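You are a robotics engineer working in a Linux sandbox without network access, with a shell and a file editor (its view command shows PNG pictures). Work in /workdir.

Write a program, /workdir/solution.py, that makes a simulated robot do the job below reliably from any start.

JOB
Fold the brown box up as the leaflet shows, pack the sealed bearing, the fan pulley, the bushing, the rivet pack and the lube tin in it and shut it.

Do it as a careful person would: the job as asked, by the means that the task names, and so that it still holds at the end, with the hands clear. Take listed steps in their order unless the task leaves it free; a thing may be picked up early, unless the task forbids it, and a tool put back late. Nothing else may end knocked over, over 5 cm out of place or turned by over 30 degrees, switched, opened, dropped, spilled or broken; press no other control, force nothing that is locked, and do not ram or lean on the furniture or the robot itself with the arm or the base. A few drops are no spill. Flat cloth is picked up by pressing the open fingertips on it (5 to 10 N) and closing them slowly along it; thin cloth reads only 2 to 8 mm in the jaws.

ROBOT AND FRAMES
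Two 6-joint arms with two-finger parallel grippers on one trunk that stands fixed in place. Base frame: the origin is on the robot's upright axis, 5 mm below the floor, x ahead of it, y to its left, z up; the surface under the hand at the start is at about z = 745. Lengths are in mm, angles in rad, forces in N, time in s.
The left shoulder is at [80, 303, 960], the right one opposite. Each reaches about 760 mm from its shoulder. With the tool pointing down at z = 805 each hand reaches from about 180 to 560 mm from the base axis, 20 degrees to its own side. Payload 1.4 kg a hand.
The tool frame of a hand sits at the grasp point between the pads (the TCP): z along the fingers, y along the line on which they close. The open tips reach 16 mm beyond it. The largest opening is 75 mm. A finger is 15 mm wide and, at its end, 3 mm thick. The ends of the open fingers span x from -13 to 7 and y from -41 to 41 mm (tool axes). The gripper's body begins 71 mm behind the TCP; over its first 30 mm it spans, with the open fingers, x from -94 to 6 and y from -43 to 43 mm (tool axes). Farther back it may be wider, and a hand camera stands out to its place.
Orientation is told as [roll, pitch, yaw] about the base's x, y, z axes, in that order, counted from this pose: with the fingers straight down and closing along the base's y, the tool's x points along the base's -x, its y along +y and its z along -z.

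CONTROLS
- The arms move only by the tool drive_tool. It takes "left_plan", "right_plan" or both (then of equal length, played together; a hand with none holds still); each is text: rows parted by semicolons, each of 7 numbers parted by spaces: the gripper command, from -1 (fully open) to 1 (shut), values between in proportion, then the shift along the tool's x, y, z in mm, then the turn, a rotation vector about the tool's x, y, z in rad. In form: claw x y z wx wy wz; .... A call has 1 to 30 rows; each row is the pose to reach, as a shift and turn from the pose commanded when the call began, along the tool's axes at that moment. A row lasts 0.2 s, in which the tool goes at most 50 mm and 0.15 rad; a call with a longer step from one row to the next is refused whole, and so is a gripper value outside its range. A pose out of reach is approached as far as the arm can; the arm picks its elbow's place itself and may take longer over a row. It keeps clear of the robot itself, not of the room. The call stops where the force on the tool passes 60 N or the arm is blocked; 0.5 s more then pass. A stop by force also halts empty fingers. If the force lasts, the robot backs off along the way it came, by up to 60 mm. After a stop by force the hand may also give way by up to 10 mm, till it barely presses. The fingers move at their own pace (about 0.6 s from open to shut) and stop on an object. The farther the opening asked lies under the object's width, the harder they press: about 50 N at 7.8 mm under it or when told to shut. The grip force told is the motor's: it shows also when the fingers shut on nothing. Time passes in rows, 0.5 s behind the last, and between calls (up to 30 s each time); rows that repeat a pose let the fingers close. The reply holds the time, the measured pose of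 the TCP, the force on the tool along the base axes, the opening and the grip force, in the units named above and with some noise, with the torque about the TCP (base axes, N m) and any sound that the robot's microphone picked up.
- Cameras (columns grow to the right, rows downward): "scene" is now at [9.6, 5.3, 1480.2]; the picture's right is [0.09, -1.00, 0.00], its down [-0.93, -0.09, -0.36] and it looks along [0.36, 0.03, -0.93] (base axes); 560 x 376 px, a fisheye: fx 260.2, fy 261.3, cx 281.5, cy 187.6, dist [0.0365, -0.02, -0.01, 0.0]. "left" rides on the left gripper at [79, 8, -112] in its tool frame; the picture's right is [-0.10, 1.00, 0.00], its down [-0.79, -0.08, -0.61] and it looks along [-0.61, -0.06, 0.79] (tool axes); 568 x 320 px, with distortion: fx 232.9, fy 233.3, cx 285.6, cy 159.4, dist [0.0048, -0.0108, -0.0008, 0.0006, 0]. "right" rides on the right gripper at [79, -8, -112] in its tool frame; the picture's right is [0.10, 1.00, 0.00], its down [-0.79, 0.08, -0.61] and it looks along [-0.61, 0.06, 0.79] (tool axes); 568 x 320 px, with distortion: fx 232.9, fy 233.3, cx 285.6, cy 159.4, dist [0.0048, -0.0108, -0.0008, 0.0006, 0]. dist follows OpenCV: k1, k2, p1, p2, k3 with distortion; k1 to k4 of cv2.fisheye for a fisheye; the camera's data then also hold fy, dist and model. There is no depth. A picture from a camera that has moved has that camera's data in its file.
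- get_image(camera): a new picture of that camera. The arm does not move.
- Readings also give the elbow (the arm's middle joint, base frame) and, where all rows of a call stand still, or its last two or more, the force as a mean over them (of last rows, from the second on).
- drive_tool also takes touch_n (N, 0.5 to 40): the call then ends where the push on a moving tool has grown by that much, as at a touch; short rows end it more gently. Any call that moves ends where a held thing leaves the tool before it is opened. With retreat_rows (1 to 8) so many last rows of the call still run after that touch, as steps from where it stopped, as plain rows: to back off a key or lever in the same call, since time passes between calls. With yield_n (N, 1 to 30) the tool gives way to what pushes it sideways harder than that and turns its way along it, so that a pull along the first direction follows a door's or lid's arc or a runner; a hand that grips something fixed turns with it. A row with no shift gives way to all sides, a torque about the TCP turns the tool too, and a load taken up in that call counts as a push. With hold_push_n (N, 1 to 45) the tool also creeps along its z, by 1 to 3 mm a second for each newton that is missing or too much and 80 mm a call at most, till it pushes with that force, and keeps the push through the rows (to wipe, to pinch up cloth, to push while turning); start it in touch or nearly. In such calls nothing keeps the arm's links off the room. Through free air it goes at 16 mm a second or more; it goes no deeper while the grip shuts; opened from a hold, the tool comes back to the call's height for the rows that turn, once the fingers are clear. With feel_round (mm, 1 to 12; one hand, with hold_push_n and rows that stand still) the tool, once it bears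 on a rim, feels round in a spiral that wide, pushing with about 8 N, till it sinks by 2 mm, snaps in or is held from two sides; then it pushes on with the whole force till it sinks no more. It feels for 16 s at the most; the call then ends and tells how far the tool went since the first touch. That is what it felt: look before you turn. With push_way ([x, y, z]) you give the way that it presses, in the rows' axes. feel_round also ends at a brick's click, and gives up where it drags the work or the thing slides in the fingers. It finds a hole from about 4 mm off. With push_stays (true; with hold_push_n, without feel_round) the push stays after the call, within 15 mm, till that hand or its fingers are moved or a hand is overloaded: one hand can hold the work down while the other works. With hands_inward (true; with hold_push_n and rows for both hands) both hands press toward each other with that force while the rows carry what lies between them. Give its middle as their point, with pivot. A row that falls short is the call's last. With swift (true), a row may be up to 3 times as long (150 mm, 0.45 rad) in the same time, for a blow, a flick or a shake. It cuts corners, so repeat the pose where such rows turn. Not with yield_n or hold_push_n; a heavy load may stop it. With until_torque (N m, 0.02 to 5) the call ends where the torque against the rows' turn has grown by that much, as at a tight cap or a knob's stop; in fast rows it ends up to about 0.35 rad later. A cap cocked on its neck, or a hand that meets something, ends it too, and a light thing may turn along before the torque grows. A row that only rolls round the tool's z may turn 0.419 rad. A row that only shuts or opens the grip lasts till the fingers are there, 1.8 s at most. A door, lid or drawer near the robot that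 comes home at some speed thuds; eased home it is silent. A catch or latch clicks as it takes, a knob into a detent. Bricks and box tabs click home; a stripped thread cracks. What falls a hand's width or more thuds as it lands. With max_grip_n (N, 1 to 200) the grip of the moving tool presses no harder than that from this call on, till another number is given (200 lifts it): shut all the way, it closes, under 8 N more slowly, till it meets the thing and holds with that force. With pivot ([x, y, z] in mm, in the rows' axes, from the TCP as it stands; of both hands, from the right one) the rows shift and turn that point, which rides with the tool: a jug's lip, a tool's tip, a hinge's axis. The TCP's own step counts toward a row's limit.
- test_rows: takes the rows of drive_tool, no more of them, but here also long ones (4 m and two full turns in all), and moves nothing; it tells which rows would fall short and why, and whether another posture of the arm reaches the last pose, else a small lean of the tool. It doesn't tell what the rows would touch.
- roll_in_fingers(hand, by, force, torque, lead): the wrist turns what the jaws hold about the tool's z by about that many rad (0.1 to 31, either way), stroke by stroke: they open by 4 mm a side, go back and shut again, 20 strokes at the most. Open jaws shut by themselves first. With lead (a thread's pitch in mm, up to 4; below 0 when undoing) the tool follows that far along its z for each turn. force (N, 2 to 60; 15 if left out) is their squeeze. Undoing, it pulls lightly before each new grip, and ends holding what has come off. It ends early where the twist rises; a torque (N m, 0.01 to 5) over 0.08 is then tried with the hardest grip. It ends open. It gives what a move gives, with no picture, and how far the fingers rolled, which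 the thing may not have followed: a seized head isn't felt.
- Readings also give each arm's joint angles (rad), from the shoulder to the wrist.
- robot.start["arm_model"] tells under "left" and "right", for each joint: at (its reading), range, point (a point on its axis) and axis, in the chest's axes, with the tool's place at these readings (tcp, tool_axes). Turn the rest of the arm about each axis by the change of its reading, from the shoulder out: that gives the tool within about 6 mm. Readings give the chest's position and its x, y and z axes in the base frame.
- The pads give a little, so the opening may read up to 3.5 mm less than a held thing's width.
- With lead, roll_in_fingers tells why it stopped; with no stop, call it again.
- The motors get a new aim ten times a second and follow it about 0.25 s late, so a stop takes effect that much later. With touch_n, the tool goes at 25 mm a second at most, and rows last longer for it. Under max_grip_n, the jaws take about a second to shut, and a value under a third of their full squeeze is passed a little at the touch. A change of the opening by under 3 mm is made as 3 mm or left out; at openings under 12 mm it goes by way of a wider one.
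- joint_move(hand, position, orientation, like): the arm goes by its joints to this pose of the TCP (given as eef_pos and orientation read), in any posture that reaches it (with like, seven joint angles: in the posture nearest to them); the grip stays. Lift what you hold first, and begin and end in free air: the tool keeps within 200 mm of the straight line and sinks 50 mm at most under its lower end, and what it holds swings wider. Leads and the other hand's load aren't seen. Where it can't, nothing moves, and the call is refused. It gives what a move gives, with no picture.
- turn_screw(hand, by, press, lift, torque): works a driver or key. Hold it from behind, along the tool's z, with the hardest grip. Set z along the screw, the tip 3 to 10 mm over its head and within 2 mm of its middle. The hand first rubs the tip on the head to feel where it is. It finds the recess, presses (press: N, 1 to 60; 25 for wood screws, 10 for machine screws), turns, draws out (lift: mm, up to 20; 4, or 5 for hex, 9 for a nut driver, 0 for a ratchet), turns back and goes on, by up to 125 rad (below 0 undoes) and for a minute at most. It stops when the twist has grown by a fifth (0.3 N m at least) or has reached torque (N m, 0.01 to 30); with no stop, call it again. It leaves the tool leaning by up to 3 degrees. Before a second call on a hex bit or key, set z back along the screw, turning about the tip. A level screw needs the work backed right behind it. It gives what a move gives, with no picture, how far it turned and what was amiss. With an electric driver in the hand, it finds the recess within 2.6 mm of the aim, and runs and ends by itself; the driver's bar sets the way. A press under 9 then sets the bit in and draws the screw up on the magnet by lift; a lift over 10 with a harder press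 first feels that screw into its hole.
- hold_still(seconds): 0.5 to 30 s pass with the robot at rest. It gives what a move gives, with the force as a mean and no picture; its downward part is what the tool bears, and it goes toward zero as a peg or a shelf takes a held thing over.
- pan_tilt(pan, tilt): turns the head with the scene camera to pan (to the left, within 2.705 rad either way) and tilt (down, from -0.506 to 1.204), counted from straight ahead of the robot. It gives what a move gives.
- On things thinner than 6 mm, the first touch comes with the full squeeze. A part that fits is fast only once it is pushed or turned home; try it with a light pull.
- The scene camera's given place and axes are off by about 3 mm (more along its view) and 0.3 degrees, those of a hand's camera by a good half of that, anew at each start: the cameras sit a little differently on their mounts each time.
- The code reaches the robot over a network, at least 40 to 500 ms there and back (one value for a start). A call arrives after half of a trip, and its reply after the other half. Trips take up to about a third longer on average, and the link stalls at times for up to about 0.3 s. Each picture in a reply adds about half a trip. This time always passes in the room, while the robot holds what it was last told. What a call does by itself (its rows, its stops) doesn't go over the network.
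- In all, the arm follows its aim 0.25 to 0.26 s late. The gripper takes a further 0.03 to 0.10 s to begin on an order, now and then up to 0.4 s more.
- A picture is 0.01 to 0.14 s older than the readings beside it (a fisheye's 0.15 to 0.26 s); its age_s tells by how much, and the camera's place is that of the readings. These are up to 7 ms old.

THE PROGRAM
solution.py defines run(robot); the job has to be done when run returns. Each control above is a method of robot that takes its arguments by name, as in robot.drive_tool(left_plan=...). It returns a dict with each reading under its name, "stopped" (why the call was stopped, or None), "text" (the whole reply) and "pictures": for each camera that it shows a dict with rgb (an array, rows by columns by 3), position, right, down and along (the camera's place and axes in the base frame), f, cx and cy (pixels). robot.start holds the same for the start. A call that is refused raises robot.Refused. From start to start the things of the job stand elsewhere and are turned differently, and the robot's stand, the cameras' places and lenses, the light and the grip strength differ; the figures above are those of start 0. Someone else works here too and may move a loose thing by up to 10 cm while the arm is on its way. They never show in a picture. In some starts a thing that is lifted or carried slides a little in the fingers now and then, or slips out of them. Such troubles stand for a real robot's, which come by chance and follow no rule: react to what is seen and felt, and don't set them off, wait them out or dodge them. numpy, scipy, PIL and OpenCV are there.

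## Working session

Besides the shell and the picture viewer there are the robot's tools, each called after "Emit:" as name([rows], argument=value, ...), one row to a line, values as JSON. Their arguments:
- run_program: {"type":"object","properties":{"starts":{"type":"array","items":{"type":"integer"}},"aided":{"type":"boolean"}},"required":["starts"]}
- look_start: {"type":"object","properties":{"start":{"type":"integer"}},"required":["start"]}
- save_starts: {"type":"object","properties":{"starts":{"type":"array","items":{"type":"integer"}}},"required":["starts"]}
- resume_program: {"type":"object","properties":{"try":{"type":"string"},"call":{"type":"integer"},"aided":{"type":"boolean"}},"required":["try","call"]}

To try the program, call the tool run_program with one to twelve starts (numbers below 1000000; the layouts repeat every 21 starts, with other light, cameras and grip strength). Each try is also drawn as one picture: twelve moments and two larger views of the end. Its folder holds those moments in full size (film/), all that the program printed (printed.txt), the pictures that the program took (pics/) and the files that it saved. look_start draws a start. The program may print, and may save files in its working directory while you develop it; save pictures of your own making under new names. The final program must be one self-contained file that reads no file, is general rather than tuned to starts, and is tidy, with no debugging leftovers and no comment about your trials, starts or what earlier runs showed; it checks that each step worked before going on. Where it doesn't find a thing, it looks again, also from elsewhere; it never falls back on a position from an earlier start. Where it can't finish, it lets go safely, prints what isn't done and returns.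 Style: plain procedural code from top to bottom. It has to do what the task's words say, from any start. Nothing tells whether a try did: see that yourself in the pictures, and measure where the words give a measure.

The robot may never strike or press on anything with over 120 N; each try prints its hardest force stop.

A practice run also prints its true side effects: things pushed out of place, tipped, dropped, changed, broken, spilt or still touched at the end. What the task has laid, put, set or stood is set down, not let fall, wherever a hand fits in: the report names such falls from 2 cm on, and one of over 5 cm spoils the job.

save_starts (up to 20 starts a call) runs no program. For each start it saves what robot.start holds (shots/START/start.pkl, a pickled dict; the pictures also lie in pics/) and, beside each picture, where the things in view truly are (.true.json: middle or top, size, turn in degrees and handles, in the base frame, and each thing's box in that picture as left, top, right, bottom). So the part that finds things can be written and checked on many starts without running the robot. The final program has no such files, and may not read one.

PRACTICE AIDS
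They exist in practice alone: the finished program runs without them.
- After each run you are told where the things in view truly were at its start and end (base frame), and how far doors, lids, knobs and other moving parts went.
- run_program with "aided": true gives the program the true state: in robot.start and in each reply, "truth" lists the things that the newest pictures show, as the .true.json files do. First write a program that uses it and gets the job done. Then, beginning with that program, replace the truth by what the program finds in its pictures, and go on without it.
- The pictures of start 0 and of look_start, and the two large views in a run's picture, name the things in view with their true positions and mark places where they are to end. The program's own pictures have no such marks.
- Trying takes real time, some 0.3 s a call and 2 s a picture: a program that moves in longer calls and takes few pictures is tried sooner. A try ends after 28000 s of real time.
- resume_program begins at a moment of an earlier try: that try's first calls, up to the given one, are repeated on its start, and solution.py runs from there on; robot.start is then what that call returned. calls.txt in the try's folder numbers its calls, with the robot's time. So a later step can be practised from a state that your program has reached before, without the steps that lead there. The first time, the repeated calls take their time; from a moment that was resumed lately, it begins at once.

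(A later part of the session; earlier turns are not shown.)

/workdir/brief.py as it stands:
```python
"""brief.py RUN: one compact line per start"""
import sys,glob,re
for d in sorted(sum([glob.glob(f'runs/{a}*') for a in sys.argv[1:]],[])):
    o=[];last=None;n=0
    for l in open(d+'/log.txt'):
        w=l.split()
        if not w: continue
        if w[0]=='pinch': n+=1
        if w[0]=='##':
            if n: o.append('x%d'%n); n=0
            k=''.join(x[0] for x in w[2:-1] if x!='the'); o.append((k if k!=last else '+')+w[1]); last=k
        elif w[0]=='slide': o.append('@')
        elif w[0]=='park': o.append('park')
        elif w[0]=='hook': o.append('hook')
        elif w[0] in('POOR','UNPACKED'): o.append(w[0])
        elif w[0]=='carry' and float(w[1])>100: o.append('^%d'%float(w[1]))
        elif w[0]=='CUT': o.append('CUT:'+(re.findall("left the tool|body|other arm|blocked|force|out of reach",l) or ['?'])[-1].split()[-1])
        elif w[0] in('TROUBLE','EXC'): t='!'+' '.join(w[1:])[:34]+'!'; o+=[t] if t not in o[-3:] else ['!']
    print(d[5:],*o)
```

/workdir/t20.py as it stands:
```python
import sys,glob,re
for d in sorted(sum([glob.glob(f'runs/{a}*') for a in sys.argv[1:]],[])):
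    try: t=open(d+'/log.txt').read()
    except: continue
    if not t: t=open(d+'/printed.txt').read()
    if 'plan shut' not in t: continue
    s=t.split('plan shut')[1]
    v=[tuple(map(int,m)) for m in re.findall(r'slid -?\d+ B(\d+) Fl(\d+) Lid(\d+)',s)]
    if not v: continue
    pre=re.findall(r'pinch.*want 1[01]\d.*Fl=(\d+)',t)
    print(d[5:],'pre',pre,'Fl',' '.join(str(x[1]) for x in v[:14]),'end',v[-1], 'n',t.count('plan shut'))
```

Emit:
run_program(starts=[84,85,86,87,88,89,90,91], aided=true)

```text
start 84: the program ran to its end; ended at 1938 s after 979 calls; force stops 0; side effects: none; picture: runs/110_start84/film.png
truly, at the start (base frame, mm): brown box middle [442.0, -243.0, 746.0], turned 20.0 degrees; sealed bearing middle [250.0, -422.0, 753.0], turned 36.0 degrees; brown box inside top [441.0, -241.0, 748.0], turned 20.0 degrees; fan pulley middle [347.0, -598.0, 755.0], turned -124.0 degrees; bushing middle [341.0, -443.0, 753.0], turned 142.0 degrees; rivet pack middle [586.0, 59.0, 754.0], turned 164.0 degrees; lube tin middle [519.0, 286.0, 755.0], turned 0.0 degrees; brown box left side middle [324.0, -286.0, 746.0], turned to 0.0 degrees (shut 90.0, open 0.0); brown box left front ear middle [364.0, -396.0, 746.0], turned to -0.0 degrees (shut 90.0, open 0.0); brown box left back ear middle [285.0, -177.0, 746.0], turned to 0.0 degrees (shut 90.0, open 0.0); brown box front wall middle [481.0, -352.0, 746.0], turned to -0.0 degrees (shut 90.0, open 0.0); brown box wall top middle [491.0, -378.0, 746.0], turned to -0.0 degrees (shut 90.0, open 0.0); brown box back wall middle [403.0, -134.0, 746.0], turned to -0.0 degrees (shut 90.0, open 0.0); brown box inner wall middle [500.0, -403.0, 746.0], turned to 0.0 degrees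 (shut 90.0, open 0.0); brown box left lid wing middle [255.0, -66.0, 746.0], turned to 0.0 degrees (shut 90.0, open 0.0); brown box lid flap middle [329.0, 70.0, 746.0], turned to 0.0 degrees (shut 90.0, open 0.0)
truly, at the end (base frame, mm): brown box wall top middle [384.0, -204.0, 794.0], turned to 86.7 degrees (shut 90.0, open 0.0); brown box front wall middle [382.0, -207.0, 770.0], turned to 89.4 degrees (shut 90.0, open 0.0); brown box inner wall middle [385.0, -201.0, 771.0], turned to 92.4 degrees (shut 90.0, open 0.0); brown box left side middle [323.0, -85.0, 770.0], turned to 90.7 degrees (shut 90.0, open 0.0); brown box left lid wing middle [330.0, -84.0, 772.0], turned to 97.1 degrees (shut 90.0, open 0.0); brown box lid middle [419.0, -117.0, 791.0], turned to 93.3 degrees (shut 90.0, open 0.0); brown box right side middle [511.0, -160.0, 770.0], turned to 89.5 degrees (shut 90.0, open 0.0); brown box left back ear middle [381.0, -13.0, 770.0], turned to 90.2 degrees (shut 90.0, open 0.0); brown box back wall middle [451.0, -37.0, 770.0], turned to 88.9 degrees (shut 90.0, open 0.0)
truly, parts that move: brown box left side turns from 90 (shut) to 0 (open) degrees: 0 at the start, 0 to 139 on the way, 90.7 at the end; brown box left front ear turns from 90 (shut) to 0 (open) degrees: -0 at the start, -9.4 to 143.9 on the way, 89.6 at the end; brown box left back ear turns from 90 (shut) to 0 (open) degrees: 0 at the start, -9.3 to 153.3 on the way, 90.2 at the end; brown box front wall turns from 90 (shut) to 0 (open) degrees: -0 at the start, -0.8 to 90.6 on the way, 89.4 at the end; brown box wall top turns from 90 (shut) to 0 (open) degrees: -0 at the start, -0.1 to 88.8 on the way, 86.7 at the end; brown box back wall turns from 90 (shut) to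 0 (open) degrees: -0 at the start, -0.2 to 90.6 on the way, 88.9 at the end; brown box inner wall turns from 90 (shut) to 0 (open) degrees: 0 at the start, -0.3 to 123.1 on the way, 92.4 at the end; brown box left lid wing turns from 90 (shut) to 0 (open) degrees: 0 at the start, 0 to 163.4 on the way, 97.1 at the end

start 85: the program ran to its end; ended at 1920 s after 836 calls; force stops 0; side effects: none; picture: runs/110_start85/film.png
truly, at the start (base frame, mm): brown box middle [468.0, -57.0, 733.0], turned 175.0 degrees; sealed bearing middle [652.0, -416.0, 740.0], turned 12.0 degrees; brown box inside top [468.0, -58.0, 735.0], turned 175.0 degrees; fan pulley middle [220.0, -195.0, 743.0], turned -76.0 degrees; bushing middle [302.0, -420.0, 740.0], turned 161.0 degrees; rivet pack middle [491.0, 331.0, 743.0], turned -155.0 degrees; lube tin middle [322.0, 203.0, 742.0], turned -17.0 degrees; brown box right front ear middle [353.0, 71.0, 733.0], turned to -0.0 degrees (shut 90.0, open 0.0); brown box right side middle [343.0, -46.0, 733.0], turned to 0.0 degrees (shut 90.0, open 0.0); brown box right back ear middle [334.0, -161.0, 733.0], turned to 0.0 degrees (shut 90.0, open 0.0); brown box front wall middle [478.0, 59.0, 733.0], turned to -0.0 degrees (shut 90.0, open 0.0); brown box wall top middle [480.0, 86.0, 733.0], turned to -0.0 degrees (shut 90.0, open 0.0); brown box inner wall middle [482.0, 113.0, 733.0], turned to 0.0 degrees (shut 90.0, open 0.0); brown box lid flap middle [441.0, -388.0, 733.0], turned to 0.0 degrees (shut 90.0, open 0.0); brown box back wall middle [459.0, -172.0, 733.0], turned to -0.0 degrees (shut 90.0, open 0.0); brown box right lid wing middle [334.0, -276.0, 733.0], turned to 0.0 degrees (shut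 90.0, open 0.0)
truly, at the end (base frame, mm): brown box middle [467.0, 124.0, 733.0], turned -177.0 degrees; sealed bearing middle [652.0, -416.0, 740.0], turned 12.0 degrees; brown box inside top [467.0, 122.0, 735.0], turned -177.0 degrees; fan pulley middle [220.0, -195.0, 743.0], turned -76.0 degrees; bushing middle [302.0, -420.0, 740.0], turned 161.0 degrees; rivet pack middle [598.0, 395.0, 743.0], turned 179.0 degrees; lube tin middle [375.0, 395.0, 743.0], turned 75.0 degrees; brown box right side middle [366.0, 118.0, 758.0], turned to 89.7 degrees (shut 90.0, open 0.0); brown box right lid wing middle [385.0, -103.0, 783.0], turned to 96.0 degrees (shut 90.0, open 0.0); brown box wall top middle [462.0, 212.0, 782.0], turned to 79.2 degrees (shut 90.0, open 0.0); brown box lid flap middle [485.0, -188.0, 803.0], turned to 60.0 degrees (shut 90.0, open 0.0); brown box front wall middle [462.0, 215.0, 758.0], turned to 89.5 degrees (shut 90.0, open 0.0); brown box inner wall middle [462.0, 208.0, 759.0], turned to 99.8 degrees (shut 90.0, open 0.0); brown box lid middle [480.0, -99.0, 765.0], turned to -1.4 degrees (shut 90.0, open 0.0); brown box right back ear middle [398.0, 31.0, 758.0], turned to 90.0 degrees (shut 90.0, open 0.0)
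truly, parts that move: brown box right front ear turns from 90 (shut) to 0 (open) degrees: -0 at the start, -5.5 to 142.4 on the way, 89.6 at the end; brown box right side turns from 90 (shut) to 0 (open) degrees: 0 at the start, 0 to 142.8 on the way, 89.7 at the end; brown box right back ear turns from 90 (shut) to 0 (open) degrees: 0 at the start, -18.9 to 154.1 on the way, 90 at the end; brown box front wall turns from 90 (shut) to 0 (open) degrees: -0 at the start, -0.3 to 91.6 on the way, 89.5 at the end; brown box wall top turns from 90 (shut) to 0 (open) degrees: -0 at the start, -0.3 to 80.3 on the way, 79.2 at the end; brown box inner wall turns from 90 (shut) to 0 (open) degrees: 0 at the start, -0.4 to 125.2 on the way, 99.8 at the end; brown box lid flap turns from 90 (shut) to 0 (open) degrees: 0 at the start, 0 to 102.3 on the way, 60 at the end; brown box back wall turns from 90 (shut) to 0 (open) degrees: -0 at the start, -0.3 to 46.3 on the way, 14.3 at the end
Stopped, could not lift the lid. Not done: folding the back wall and lid, packing the parts, shutting the box.

start 86: the program ran to its end; ended at 2179 s after 1114 calls; force stops 2, the hardest at 60 N; side effects: none; picture: runs/110_start86/film.png
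truly, at the start (base frame, mm): brown box middle [445.0, 58.0, 748.0], turned 33.0 degrees; sealed bearing middle [600.0, -205.0, 755.0], turned -58.0 degrees; brown box inside top [444.0, 59.0, 749.0], turned 33.0 degrees; fan pulley middle [757.0, -239.0, 757.0], turned -114.0 degrees; bushing middle [387.0, -320.0, 755.0], turned 138.0 degrees; rivet pack middle [629.0, 542.0, 757.0], turned -161.0 degrees; lube tin middle [702.0, 433.0, 757.0], turned 161.0 degrees; brown box lid flap middle [264.0, 336.0, 748.0], turned to 0.0 degrees (shut 90.0, open 0.0); brown box right lid wing middle [417.0, 313.0, 748.0], turned to 0.0 degrees (shut 90.0, open 0.0); brown box lid middle [322.0, 248.0, 748.0], turned to -0.0 degrees (shut 90.0, open 0.0); brown box left lid wing middle [223.0, 187.0, 748.0], turned to 0.0 degrees (shut 90.0, open 0.0); brown box left front ear middle [404.0, -109.0, 748.0], turned to -0.0 degrees (shut 90.0, open 0.0); brown box right back ear middle [488.0, 223.0, 748.0], turned to 0.0 degrees (shut 90.0, open 0.0); brown box back wall middle [382.0, 155.0, 748.0], turned to -0.0 degrees (shut 90.0, open 0.0)
truly, at the end (base frame, mm): brown box wall top middle [391.0, -187.0, 796.0], turned to 78.7 degrees (shut 90.0, open 0.0); brown box front wall middle [390.0, -190.0, 772.0], turned to 89.5 degrees (shut 90.0, open 0.0); brown box inner wall middle [393.0, -184.0, 773.0], turned to 100.2 degrees (shut 90.0, open 0.0); brown box left side middle [331.0, -67.0, 772.0], turned to 90.0 degrees (shut 90.0, open 0.0); brown box left lid wing middle [339.0, -66.0, 774.0], turned to 97.9 degrees (shut 90.0, open 0.0); brown box lid middle [427.0, -100.0, 792.0], turned to 93.6 degrees (shut 90.0, open 0.0); brown box right side middle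 [519.0, -144.0, 772.0], turned to 89.5 degrees (shut 90.0, open 0.0); brown box left back ear middle [389.0, 4.0, 772.0], turned to 89.7 degrees (shut 90.0, open 0.0); brown box back wall middle [460.0, -20.0, 772.0], turned to 88.6 degrees (shut 90.0, open 0.0)
truly, parts that move: brown box lid flap turns from 90 (shut) to 0 (open) degrees: 0 at the start, 0 to 117.2 on the way, 86.4 at the end; brown box right lid wing turns from 90 (shut) to 0 (open) degrees: 0 at the start, 0 to 161.7 on the way, 96.2 at the end; brown box lid turns from 90 (shut) to 0 (open) degrees: -0 at the start, -0.6 to 93.6 on the way, 93.6 at the end; brown box left lid wing turns from 90 (shut) to 0 (open) degrees: 0 at the start, 0 to 165 on the way, 97.9 at the end; brown box left front ear turns from 90 (shut) to 0 (open) degrees: -0 at the start, -13.8 to 137.7 on the way, 89.6 at the end; brown box right back ear turns from 90 (shut) to 0 (open) degrees: 0 at the start, -8.8 to 157.2 on the way, 89.5 at the end; brown box back wall turns from 90 (shut) to 0 (open) degrees: -0 at the start, -0.4 to 90.6 on the way, 88.6 at the end; brown box left back ear turns from 90 (shut) to 0 (open) degrees: 0 at the start, -13.8 to 152.4 on the way, 89.7 at the end
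fold the left side: a move was cut short: stopped in row 16 (left hand): the force on the tool passed its limit at 60 N (the readings are from after the stop); the commanded pose is now the measured one
fold the left side: a move was cut short: stopped in row 18 (left hand): the force on the tool passed its limit at 60 N (the readings are from after the stop); the commanded pose is now the measured one
fold the front wall: the inner wall lies flat

start 87: the program ran to its end; ended at 2257 s after 1209 calls; force stops 0; side effects: none; picture: runs/110_start87/film.png
truly, at the start (base frame, mm): brown box middle [429.0, 8.0, 743.0], turned -15.0 degrees; sealed bearing middle [442.0, -344.0, 750.0], turned 105.0 degrees; brown box inside top [429.0, 10.0, 745.0], turned -15.0 degrees; fan pulley middle [350.0, -216.0, 753.0], turned 54.0 degrees; bushing middle [439.0, -233.0, 751.0], turned -102.0 degrees; rivet pack middle [650.0, 190.0, 753.0], turned 104.0 degrees; lube tin middle [411.0, 428.0, 751.0], turned -175.0 degrees; brown box inner wall middle [386.0, -157.0, 743.0], turned to -0.0 degrees (shut 90.0, open 0.0); brown box left back ear middle [337.0, 151.0, 743.0], turned to 0.0 degrees (shut 90.0, open 0.0); brown box wall top middle [393.0, -131.0, 743.0], turned to -0.0 degrees (shut 90.0, open 0.0); brown box left side middle [307.0, 40.0, 743.0], turned to 0.0 degrees (shut 90.0, open 0.0); brown box front wall middle [400.0, -104.0, 743.0], turned to -0.0 degrees (shut 90.0, open 0.0); brown box left front ear middle [278.0, -74.0, 743.0], turned to -0.0 degrees (shut 90.0, open 0.0); brown box back wall middle [458.0, 120.0, 743.0], turned to -0.0 degrees (shut 90.0, open 0.0); brown box left lid wing middle [375.0, 259.0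, 743.0], turned to 0.0 degrees (shut 90.0, open 0.0); brown box right front ear middle [521.0, -137.0, 743.0], turned to -0.0 degrees (shut 90.0, open 0.0)
truly, at the end (base frame, mm): brown box wall top middle [389.0, -186.0, 792.0], turned to 80.0 degrees (shut 90.0, open 0.0); brown box front wall middle [388.0, -189.0, 767.0], turned to 89.5 degrees (shut 90.0, open 0.0); brown box inner wall middle [390.0, -182.0, 769.0], turned to 99.0 degrees (shut 90.0, open 0.0); brown box left side middle [330.0, -65.0, 767.0], turned to 90.1 degrees (shut 90.0, open 0.0); brown box left lid wing middle [338.0, -64.0, 771.0], turned to 97.8 degrees (shut 90.0, open 0.0); brown box lid middle [426.0, -98.0, 789.0], turned to 93.6 degrees (shut 90.0, open 0.0); brown box right side middle [517.0, -144.0, 767.0], turned to 89.3 degrees (shut 90.0, open 0.0); brown box left back ear middle [389.0, 6.0, 767.0], turned to 91.0 degrees (shut 90.0, open 0.0); brown box back wall middle [459.0, -19.0, 767.0], turned to 87.8 degrees (shut 90.0, open 0.0)
truly, parts that move: brown box inner wall turns from 90 (shut) to 0 (open) degrees: -0 at the start, -0.3 to 124.3 on the way, 99 at the end; brown box left back ear turns from 90 (shut) to 0 (open) degrees: 0 at the start, -14.2 to 155 on the way, 91 at the end; brown box wall top turns from 90 (shut) to 0 (open) degrees: -0 at the start, -1.6 to 81.9 on the way, 80 at the end; brown box left side turns from 90 (shut) to 0 (open) degrees: 0 at the start, 0 to 141.3 on the way, 90.1 at the end; brown box front wall turns from 90 (shut) to 0 (open) degrees: -0 at the start, -0.1 to 90.6 on the way, 89.5 at the end; brown box left front ear turns from 90 (shut) to 0 (open) degrees: -0 at the start, -14.2 to 139.1 on the way, 89.6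 at the end; brown box back wall turns from 90 (shut) to 0 (open) degrees: -0 at the start, -1.6 to 90.7 on the way, 87.8 at the end; brown box left lid wing turns from 90 (shut) to 0 (open) degrees: 0 at the start, 0 to 164.8 on the way, 97.8 at the end

start 88: the program ran to its end; ended at 1901 s after 960 calls; force stops 0; side effects: none; picture: runs/110_start88/film.png
truly, at the start (base frame, mm): brown box middle [460.0, -89.0, 745.0], turned 140.0 degrees; sealed bearing middle [485.0, -551.0, 752.0], turned -164.0 degrees; brown box inside top [459.0, -90.0, 746.0], turned 140.0 degrees; fan pulley middle [478.0, -659.0, 755.0], turned 87.0 degrees; bushing middle [379.0, -568.0, 752.0], turned 168.0 degrees; rivet pack middle [430.0, 173.0, 754.0], turned -62.0 degrees; lube tin middle [714.0, 34.0, 753.0], turned 6.0 degrees; brown box lid middle [316.0, -263.0, 745.0], turned to -0.0 degrees (shut 90.0, open 0.0); brown box lid flap middle [248.0, -344.0, 745.0], turned to 0.0 degrees (shut 90.0, open 0.0); brown box left lid wing middle [402.0, -339.0, 745.0], turned to 0.0 degrees (shut 90.0, open 0.0); brown box right lid wing middle [225.0, -191.0, 745.0], turned to 0.0 degrees (shut 90.0, open 0.0); brown box back wall middle [386.0, -178.0, 745.0], turned to -0.0 degrees (shut 90.0, open 0.0); brown box left back ear middle [483.0, -258.0, 745.0], turned to 0.0 degrees (shut 90.0, open 0.0); brown box right back ear middle [290.0, -97.0, 745.0], turned to 0.0 degrees (shut 90.0, open 0.0); brown box right front ear middle [439.0, 82.0, 745.0], turned to -0.0 degrees (shut 90.0, open 0.0); brown box left side middle [557.0, -169.0, 745.0], turned to 0.0 degrees (shut 90.0, open 0.0)
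truly, at the end (base frame, mm): brown box middle [461.0, 96.0, 745.0], turned 174.0 degrees; sealed bearing middle [485.0, -551.0, 752.0], turned -164.0 degrees; brown box inside top [461.0, 95.0, 746.0], turned 174.0 degrees; fan pulley middle [478.0, -659.0, 755.0], turned 87.0 degrees; bushing middle [379.0, -568.0, 752.0], turned 168.0 degrees; rivet pack middle [670.0, 278.0, 754.0], turned 0.0 degrees; lube tin middle [714.0, 34.0, 753.0], turned 6.0 degrees; brown box lid flap middle [427.0, -214.0, 814.0], turned to 62.5 degrees (shut 90.0, open 0.0); brown box right lid wing middle [342.0, -114.0, 795.0], turned to 94.4 degrees (shut 90.0, open 0.0); brown box right side middle [360.0, 107.0, 769.0], turned to 89.6 degrees (shut 90.0, open 0.0); brown box wall top middle [470.0, 184.0, 794.0], turned to 78.7 degrees (shut 90.0, open 0.0); brown box front wall middle [471.0, 187.0, 769.0], turned to 89.5 degrees (shut 90.0, open 0.0); brown box inner wall middle [470.0, 180.0, 771.0], turned to 100.3 degrees (shut 90.0, open 0.0); brown box lid middle [437.0, -125.0, 776.0], turned to -1.4 degrees (shut 90.0, open 0.0); brown box right back ear middle [377.0, 16.0, 769.0], turned to 89.2 degrees (shut 90.0, open 0.0); brown box left lid wing middle [532.0, -134.0, 795.0], turned to 94.0 degrees (shut 90.0, open 0.0)
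truly, parts that move: brown box lid turns from 90 (shut) to 0 (open) degrees: -0 at the start, -3.5 to 12.9 on the way, -1.4 at the end; brown box lid flap turns from 90 (shut) to 0 (open) degrees: 0 at the start, 0 to 105.5 on the way, 62.5 at the end; brown box left lid wing turns from 90 (shut) to 0 (open) degrees: 0 at the start, 0 to 158.2 on the way, 94 at the end; brown box right lid wing turns from 90 (shut) to 0 (open) degrees: 0 at the start, 0 to 158.8 on the way, 94.4 at the end; brown box back wall turns from 90 (shut) to 0 (open) degrees: -0 at the start, -1.3 to 46.4 on the way, 14.3 at the end; brown box left back ear turns from 90 (shut) to 0 (open) degrees: 0 at the start, -4 to 153.9 on the way, 89.7 at the end; brown box right back ear turns from 90 (shut) to 0 (open) degrees: 0 at the start, -14.4 to 154.1 on the way, 89.2 at the end; brown box right front ear turns from 90 (shut) to 0 (open) degrees: -0 at the start, -14.5 to 140 on the way, 89.6 at the end
Stopped, could not lift the lid. Not done: folding the back wall and lid, packing the parts, shutting the box.

start 89: the program ran to its end; ended at 2259 s after 974 calls; force stops 1, the hardest at 60 N; side effects: none; picture: runs/110_start89/film.png
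truly, at the start (base frame, mm): brown box middle [488.0, -5.0, 742.0], turned 25.0 degrees; sealed bearing middle [440.0, -351.0, 749.0], turned 67.0 degrees; brown box inside top [488.0, -3.0, 744.0], turned 25.0 degrees; fan pulley middle [611.0, -279.0, 752.0], turned -5.0 degrees; bushing middle [417.0, -261.0, 749.0], turned 170.0 degrees; rivet pack middle [348.0, 424.0, 752.0], turned -70.0 degrees; lube tin middle [521.0, 423.0, 750.0], turned -58.0 degrees; brown box lid flap middle [348.0, 297.0, 742.0], turned to 0.0 degrees (shut 90.0, open 0.0); brown box lid middle [393.0, 200.0, 742.0], turned to 0.0 degrees (shut 90.0, open 0.0); brown box left lid wing middle [286.0, 154.0, 742.0], turned to 0.0 degrees (shut 90.0, open 0.0); brown box right lid wing middle [496.0, 252.0, 742.0], turned to 0.0 degrees (shut 90.0, open 0.0); brown box left front ear middle [424.0, -164.0, 742.0], turned to -0.0 degrees (shut 90.0, open 0.0)
truly, at the end (base frame, mm): brown box wall top middle [392.0, -183.0, 791.0], turned to 79.5 degrees (shut 90.0, open 0.0); brown box front wall middle [390.0, -187.0, 766.0], turned to 89.5 degrees (shut 90.0, open 0.0); brown box inner wall middle [393.0, -180.0, 768.0], turned to 99.5 degrees (shut 90.0, open 0.0); brown box left side middle [328.0, -65.0, 766.0], turned to 91.3 degrees (shut 90.0, open 0.0); brown box left lid wing middle [335.0, -64.0, 769.0], turned to 96.8 degrees (shut 90.0, open 0.0); brown box lid middle [425.0, -94.0, 787.0], turned to 93.8 degrees (shut 90.0, open 0.0); brown box right side middle [518.0, -136.0, 766.0], turned to 89.5 degrees (shut 90.0, open 0.0); brown box left back ear middle [383.0, 7.0, 766.0], turned to 93.3 degrees (shut 90.0, open 0.0); brown box back wall middle [454.0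, -14.0, 766.0], turned to 88.1 degrees (shut 90.0, open 0.0)
truly, parts that move: brown box lid flap turns from 90 (shut) to 0 (open) degrees: 0 at the start, 0 to 118.2 on the way, 86 at the end; brown box lid turns from 90 (shut) to 0 (open) degrees: 0 at the start, -0.7 to 93.8 on the way, 93.8 at the end; brown box left lid wing turns from 90 (shut) to 0 (open) degrees: 0 at the start, 0 to 163.2 on the way, 96.8 at the end; brown box right lid wing turns from 90 (shut) to 0 (open) degrees: 0 at the start, 0 to 165.2 on the way, 98.3 at the end; brown box left front ear turns from 90 (shut) to 0 (open) degrees: -0 at the start, -0 to 136.9 on the way, 89.6 at the end; brown box left back ear turns from 90 (shut) to 0 (open) degrees: 0 at the start, 0 to 157.6 on the way, 93.3 at the end; brown box back wall turns from 90 (shut) to 0 (open) degrees: -0 at the start, -1.4 to 90.6 on the way, 88.1 at the end; brown box left side turns from 90 (shut) to 0 (open) degrees: 0 at the start, 0 to 133.8 on the way, 91.3 at the end
fold the left wing: a move was cut short: stopped in row 17 (left hand): the force on the tool passed its limit at 60 N (the readings are from after the stop); the commanded pose is now the measured one

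start 90: the program ran to its end; ended at 1658 s after 1009 calls; force stops 0; side effects: none; picture: runs/110_start90/film.png
truly, at the start (base frame, mm): brown box middle [477.0, 45.0, 733.0], turned -24.0 degrees; sealed bearing middle [610.0, -186.0, 740.0], turned -79.0 degrees; brown box inside top [478.0, 46.0, 734.0], turned -24.0 degrees; fan pulley middle [392.0, -250.0, 742.0], turned 65.0 degrees; bushing middle [447.0, -372.0, 740.0], turned 111.0 degrees; rivet pack middle [353.0, 332.0, 743.0], turned 172.0 degrees; lube tin middle [381.0, 547.0, 742.0], turned 67.0 degrees; brown box left back ear middle [410.0, 201.0, 733.0], turned to 0.0 degrees (shut 90.0, open 0.0); brown box inner wall middle [407.0, -110.0, 733.0], turned to 0.0 degrees (shut 90.0, open 0.0); brown box wall top middle [418.0, -86.0, 733.0], turned to -0.0 degrees (shut 90.0, open 0.0); brown box left lid wing middle [466.0, 302.0, 733.0], turned to 0.0 degrees (shut 90.0, open 0.0); brown box front wall middle [430.0, -61.0, 733.0], turned to -0.0 degrees (shut 90.0, open 0.0); brown box left side middle [363.0, 97.0, 733.0], turned to 0.0 degrees (shut 90.0, open 0.0); brown box left front ear middle [314.0, -10.0, 733.0], turned to -0.0 degrees (shut 90.0, open 0.0); brown box back wall middle [525.0, 150.0, 733.0], turned to -0.0 degrees (shut 90.0, open 0.0); brown box right front ear middle [543.0, -114.0, 733.0], turned to -0.0 degrees (shut 90.0, open 0.0)
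truly, at the end (base frame, mm): brown box middle [346.0, -110.0, 733.0], turned -5.0 degrees; sealed bearing middle [557.0, -455.0, 740.0], turned -129.0 degrees; brown box inside top [347.0, -109.0, 735.0], turned -5.0 degrees; fan pulley middle [377.0, -472.0, 742.0], turned 64.0 degrees; bushing middle [447.0, -372.0, 740.0], turned 111.0 degrees; rivet pack middle [353.0, 332.0, 743.0], turned 172.0 degrees; lube tin middle [381.0, 547.0, 742.0], turned 67.0 degrees; brown box left front ear middle [231.0, -218.0, 757.0], turned to -0.3 degrees (shut 90.0, open 0.0); brown box inner wall middle [331.0, -280.0, 733.0], turned to 0.0 degrees (shut 90.0, open 0.0); brown box wall top middle [333.0, -253.0, 733.0], turned to -0.0 degrees (shut 90.0, open 0.0); brown box front wall middle [336.0, -226.0, 733.0], turned to 0.1 degrees (shut 90.0, open 0.0); brown box left side middle [241.0, -101.0, 757.0], turned to 80.7 degrees (shut 90.0, open 0.0); brown box left lid wing middle [252.0, 129.0, 733.0], turned to 0.0 degrees (shut 90.0, open 0.0); brown box lid flap middle [377.0, 221.0, 733.0], turned to 0.0 degrees (shut 90.0, open 0.0); brown box lid middle [367.0, 115.0, 733.0], turned to -0.1 degrees (shut 90.0, open 0.0); brown box right front ear middle [461.0, -239.0, 735.0], turned to 0.2 degrees (shut 90.0, open 0.0)
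truly, parts that move: brown box left back ear turns from 90 (shut) to 0 (open) degrees: 0 at the start, -6.2 to 0 on the way, -0.4 at the end; brown box inner wall turns from 90 (shut) to 0 (open) degrees: 0 at the start, 0 to 0 on the way, 0 at the end; brown box wall top turns from 90 (shut) to 0 (open) degrees: -0 at the start, -0 to 0.1 on the way, -0 at the end; brown box left lid wing turns from 90 (shut) to 0 (open) degrees: 0 at the start, 0 to 0 on the way, 0 at the end; brown box front wall turns from 90 (shut) to 0 (open) degrees: -0 at the start, -0 to 0.7 on the way, 0.1 at the end; brown box left side turns from 90 (shut) to 0 (open) degrees: 0 at the start, 0 to 137.5 on the way, 80.7 at the end; brown box left front ear turns from 90 (shut) to 0 (open) degrees: -0 at the start, -6.2 to -0 on the way, -0.3 at the end; brown box back wall turns from 90 (shut) to 0 (open) degrees: -0 at the start, -0.8 to 0.4 on the way, 0 at the end
Stopped, could not fold the right side. Not done: folding the sides and ears, folding the front wall, folding the back wall and lid, packing the parts, shutting the box.

start 91: the program ran to its end; ended at 3259 s after 2022 calls; force stops 0; side effects: none; picture: runs/110_start91/film.png
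truly, at the start (base frame, mm): brown box middle [455.0, -88.0, 734.0], turned -21.0 degrees; sealed bearing middle [279.0, -386.0, 741.0], turned 58.0 degrees; brown box inside top [456.0, -86.0, 736.0], turned -21.0 degrees; fan pulley middle [470.0, -399.0, 743.0], turned 59.0 degrees; bushing middle [198.0, -451.0, 741.0], turned 135.0 degrees; rivet pack middle [345.0, 198.0, 743.0], turned 91.0 degrees; lube tin middle [466.0, 329.0, 742.0], turned 138.0 degrees; brown box inner wall middle [394.0, -246.0, 734.0], turned to 0.0 degrees (shut 90.0, open 0.0); brown box left front ear middle [296.0, -152.0, 734.0], turned to -0.0 degrees (shut 90.0, open 0.0); brown box wall top middle [404.0, -221.0, 734.0], turned to -0.0 degrees (shut 90.0, open 0.0); brown box front wall middle [413.0, -196.0, 734.0], turned to -0.0 degrees (shut 90.0, open 0.0); brown box left back ear middle [380.0, 65.0, 734.0], turned to 0.0 degrees (shut 90.0, open 0.0); brown box left side middle [338.0, -43.0, 734.0], turned to 0.0 degrees (shut 90.0, open 0.0); brown box left lid wing middle [430.0, 168.0, 734.0], turned to 0.0 degrees (shut 90.0, open 0.0); brown box right front ear middle [530.0, -243.0, 734.0], turned to -0.0 degrees (shut 90.0, open 0.0); brown box back wall middle [497.0, 20.0, 734.0], turned to -0.0 degrees (shut 90.0, open 0.0)
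truly, at the end (base frame, mm): brown box middle [450.0, -194.0, 734.0], turned -14.0 degrees; brown box left lid wing middle [359.0, -168.0, 768.0], turned to 95.4 degrees (shut 90.0, open 0.0); brown box left side middle [352.0, -170.0, 758.0], turned to 89.4 degrees (shut 90.0, open 0.0); brown box wall top middle [429.0, -280.0, 783.0], turned to 78.8 degrees (shut 90.0, open 0.0); brown box lid flap middle [431.0, -272.0, 772.0], turned to 89.2 degrees (shut 90.0, open 0.0); brown box front wall middle [428.0, -283.0, 758.0], turned to 89.5 degrees (shut 90.0, open 0.0); brown box inner wall middle [429.0, -277.0, 760.0], turned to 100.1 degrees (shut 90.0, open 0.0); brown box lid middle [452.0, -187.0, 787.0], turned to 89.7 degrees (shut 90.0, open 0.0); brown box left back ear middle [399.0, -90.0, 758.0], turned to 89.4 degrees (shut 90.0, open 0.0); brown box back wall middle [473.0, -105.0, 758.0], turned to 87.2 degrees (shut 90.0, open 0.0)
truly, parts that move: brown box inner wall turns from 90 (shut) to 0 (open) degrees: 0 at the start, -0.4 to 123 on the way, 100.1 at the end; brown box left front ear turns from 90 (shut) to 0 (open) degrees: -0 at the start, -9.1 to 137.7 on the way, 89.9 at the end; brown box wall top turns from 90 (shut) to 0 (open) degrees: -0 at the start, -0.7 to 80.9 on the way, 78.8 at the end; brown box front wall turns from 90 (shut) to 0 (open) degrees: -0 at the start, -0.8 to 91.1 on the way, 89.5 at the end; brown box left back ear turns from 90 (shut) to 0 (open) degrees: 0 at the start, -9.1 to 153.2 on the way, 89.4 at the end; brown box left side turns from 90 (shut) to 0 (open) degrees: 0 at the start, 0 to 138.9 on the way, 89.4 at the end; brown box left lid wing turns from 90 (shut) to 0 (open) degrees: 0 at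 the start, 0 to 163.7 on the way, 95.4 at the end; brown box right front ear turns from 90 (shut) to 0 (open) degrees: -0 at the start, -9.4 to 141.5 on the way, 89.6 at the end
```

```bash
cd /workdir; ./py brief.py 110 | cut -c1-600; ./py t20.py 110
```

```text
110_start84 fls54 x8 +207 x1 frs227 @ park x3 +319 x4 flfe361 frfe380 flbe399 +417 frbe435 +453 ffw471 x1 +497 liw520 flw545 @ x5 frw644 @ x4 ff712 x3 ll747 @ rbw779 @ @ pb819 prp843 plt868 pfp894 psb917 sl940 CUT:arm CUT:body e979
110_start85 frs53 x3 +120 @ park x5 fls211 @ x5 +278 x1 flfe295 frfe314 @ park flbe360 +378 frbe396 +414 ffw432 x1 +462 liw485 @ flw521 x3 +569 x2 frw594 @ x4 ff669 x3 ll716 +736 +756 +776 +796 +816 e836
110_start86 fls47 CUT:force !a move was cut short: stopped in r! x2 +132 CUT:force !a move was cut short: stopped in r! x1 +179 x4 frs241 @ park park x6 flfe354 frfe372 flbe390 +408 frbe426 +444 ffw462 x1 +501 !the inner wall lies flat! +515 x1 +565 liw588 CUT:tool flw615 @ x5 frw752 @ x4 ff815 x3 ll863 @ rbw895 @ @ pb935 prp959 plt987 hook +995 pfp1020 hook +1028 psb1052 sl1075 CUT:arm e1114
110_start87 fls50 x8 frs301 @ park park x6 flfe414 @ park frfe461 flbe480 +498 frbe516 +534 ffw552 x1 +583 x1 +627 x1 +668 x1 +722 liw745 flw772 @ x4 frw852 @ x5 ff938 x3 ll975 @ rbw1007 @ pb1035 plt1059 prp1086 hook +1094 psb1123 pfp1146 sl1169 CUT:arm e1209
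110_start88 frs51 x7 fls187 @ park x7 flfe313 frfe332 flbe351 @ +381 frbe399 +417 +435 ffw453 x1 +486 x1 +514 x1 +542 CUT:tool x1 +566 liw591 @ flw632 @ x5 frw725 x4 ff775 x4 ll840 +860 +880 +900 +920 +940 e960
110_start89 fls50 x4 +122 @ park @ @ x3 frs212 @ x5 +283 x1 flfe300 @ frfe331 flbe350 @ +380 frbe398 @ +428 ffw446 x1 +485 liw508 flw533 CUT:force !a move was cut short: stopped in r! x1 +581 x3 frw627 @ x4 ff690 x3 ll734 @ rbw766 @ @ pb806 plt830 prp857 pfp884 psb910 sl933 CUT:arm e974
110_start90 fls50 x3 +210 @ park park x2 +355 x3 frs397 @ x2 +461 x2 +528 x3 +604 @ x2 +685 x2 +754 @ x3 +809 x1 +847 x1 +883 @ x3 +945 x2 e1009
110_start91 fls53 x6 frs120 @ park x3 +206 x4 flfe248 frfe267 flbe286 +304 frbe322 +340 ffw358 x1 +386 liw409 flw434 x4 frw499 @ x5 ff569 x4 +666 x8 +923 POOR POOR x8 +1238 POOR POOR x8 +1535 x7 ll1779 rbw1799 @ pb1827 prp1850 ^121 plt1878 ^121 pfp1902 psb1925 sl1948 +1987 e2022
110_start84 pre ['98'] Fl 57 61 68 84 89 90 119 117 112 112 103 90 88 88 end (89, 87, 93) n 1
110_start86 pre ['98'] Fl 54 60 72 89 94 98 117 117 115 114 105 88 87 88 end (89, 86, 94) n 1
110_start87 pre ['102'] Fl 59 60 67 80 87 87 90 119 117 115 112 105 92 90 end (88, 87, 93) n 1
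110_start89 pre ['103'] Fl 60 63 66 88 92 92 92 96 118 117 116 112 106 99 end (90, 88, 92) n 1
110_start91 pre ['127'] Fl 65 69 73 91 98 100 117 116 110 110 107 96 94 95 end (90, 95, 82) n 2
```

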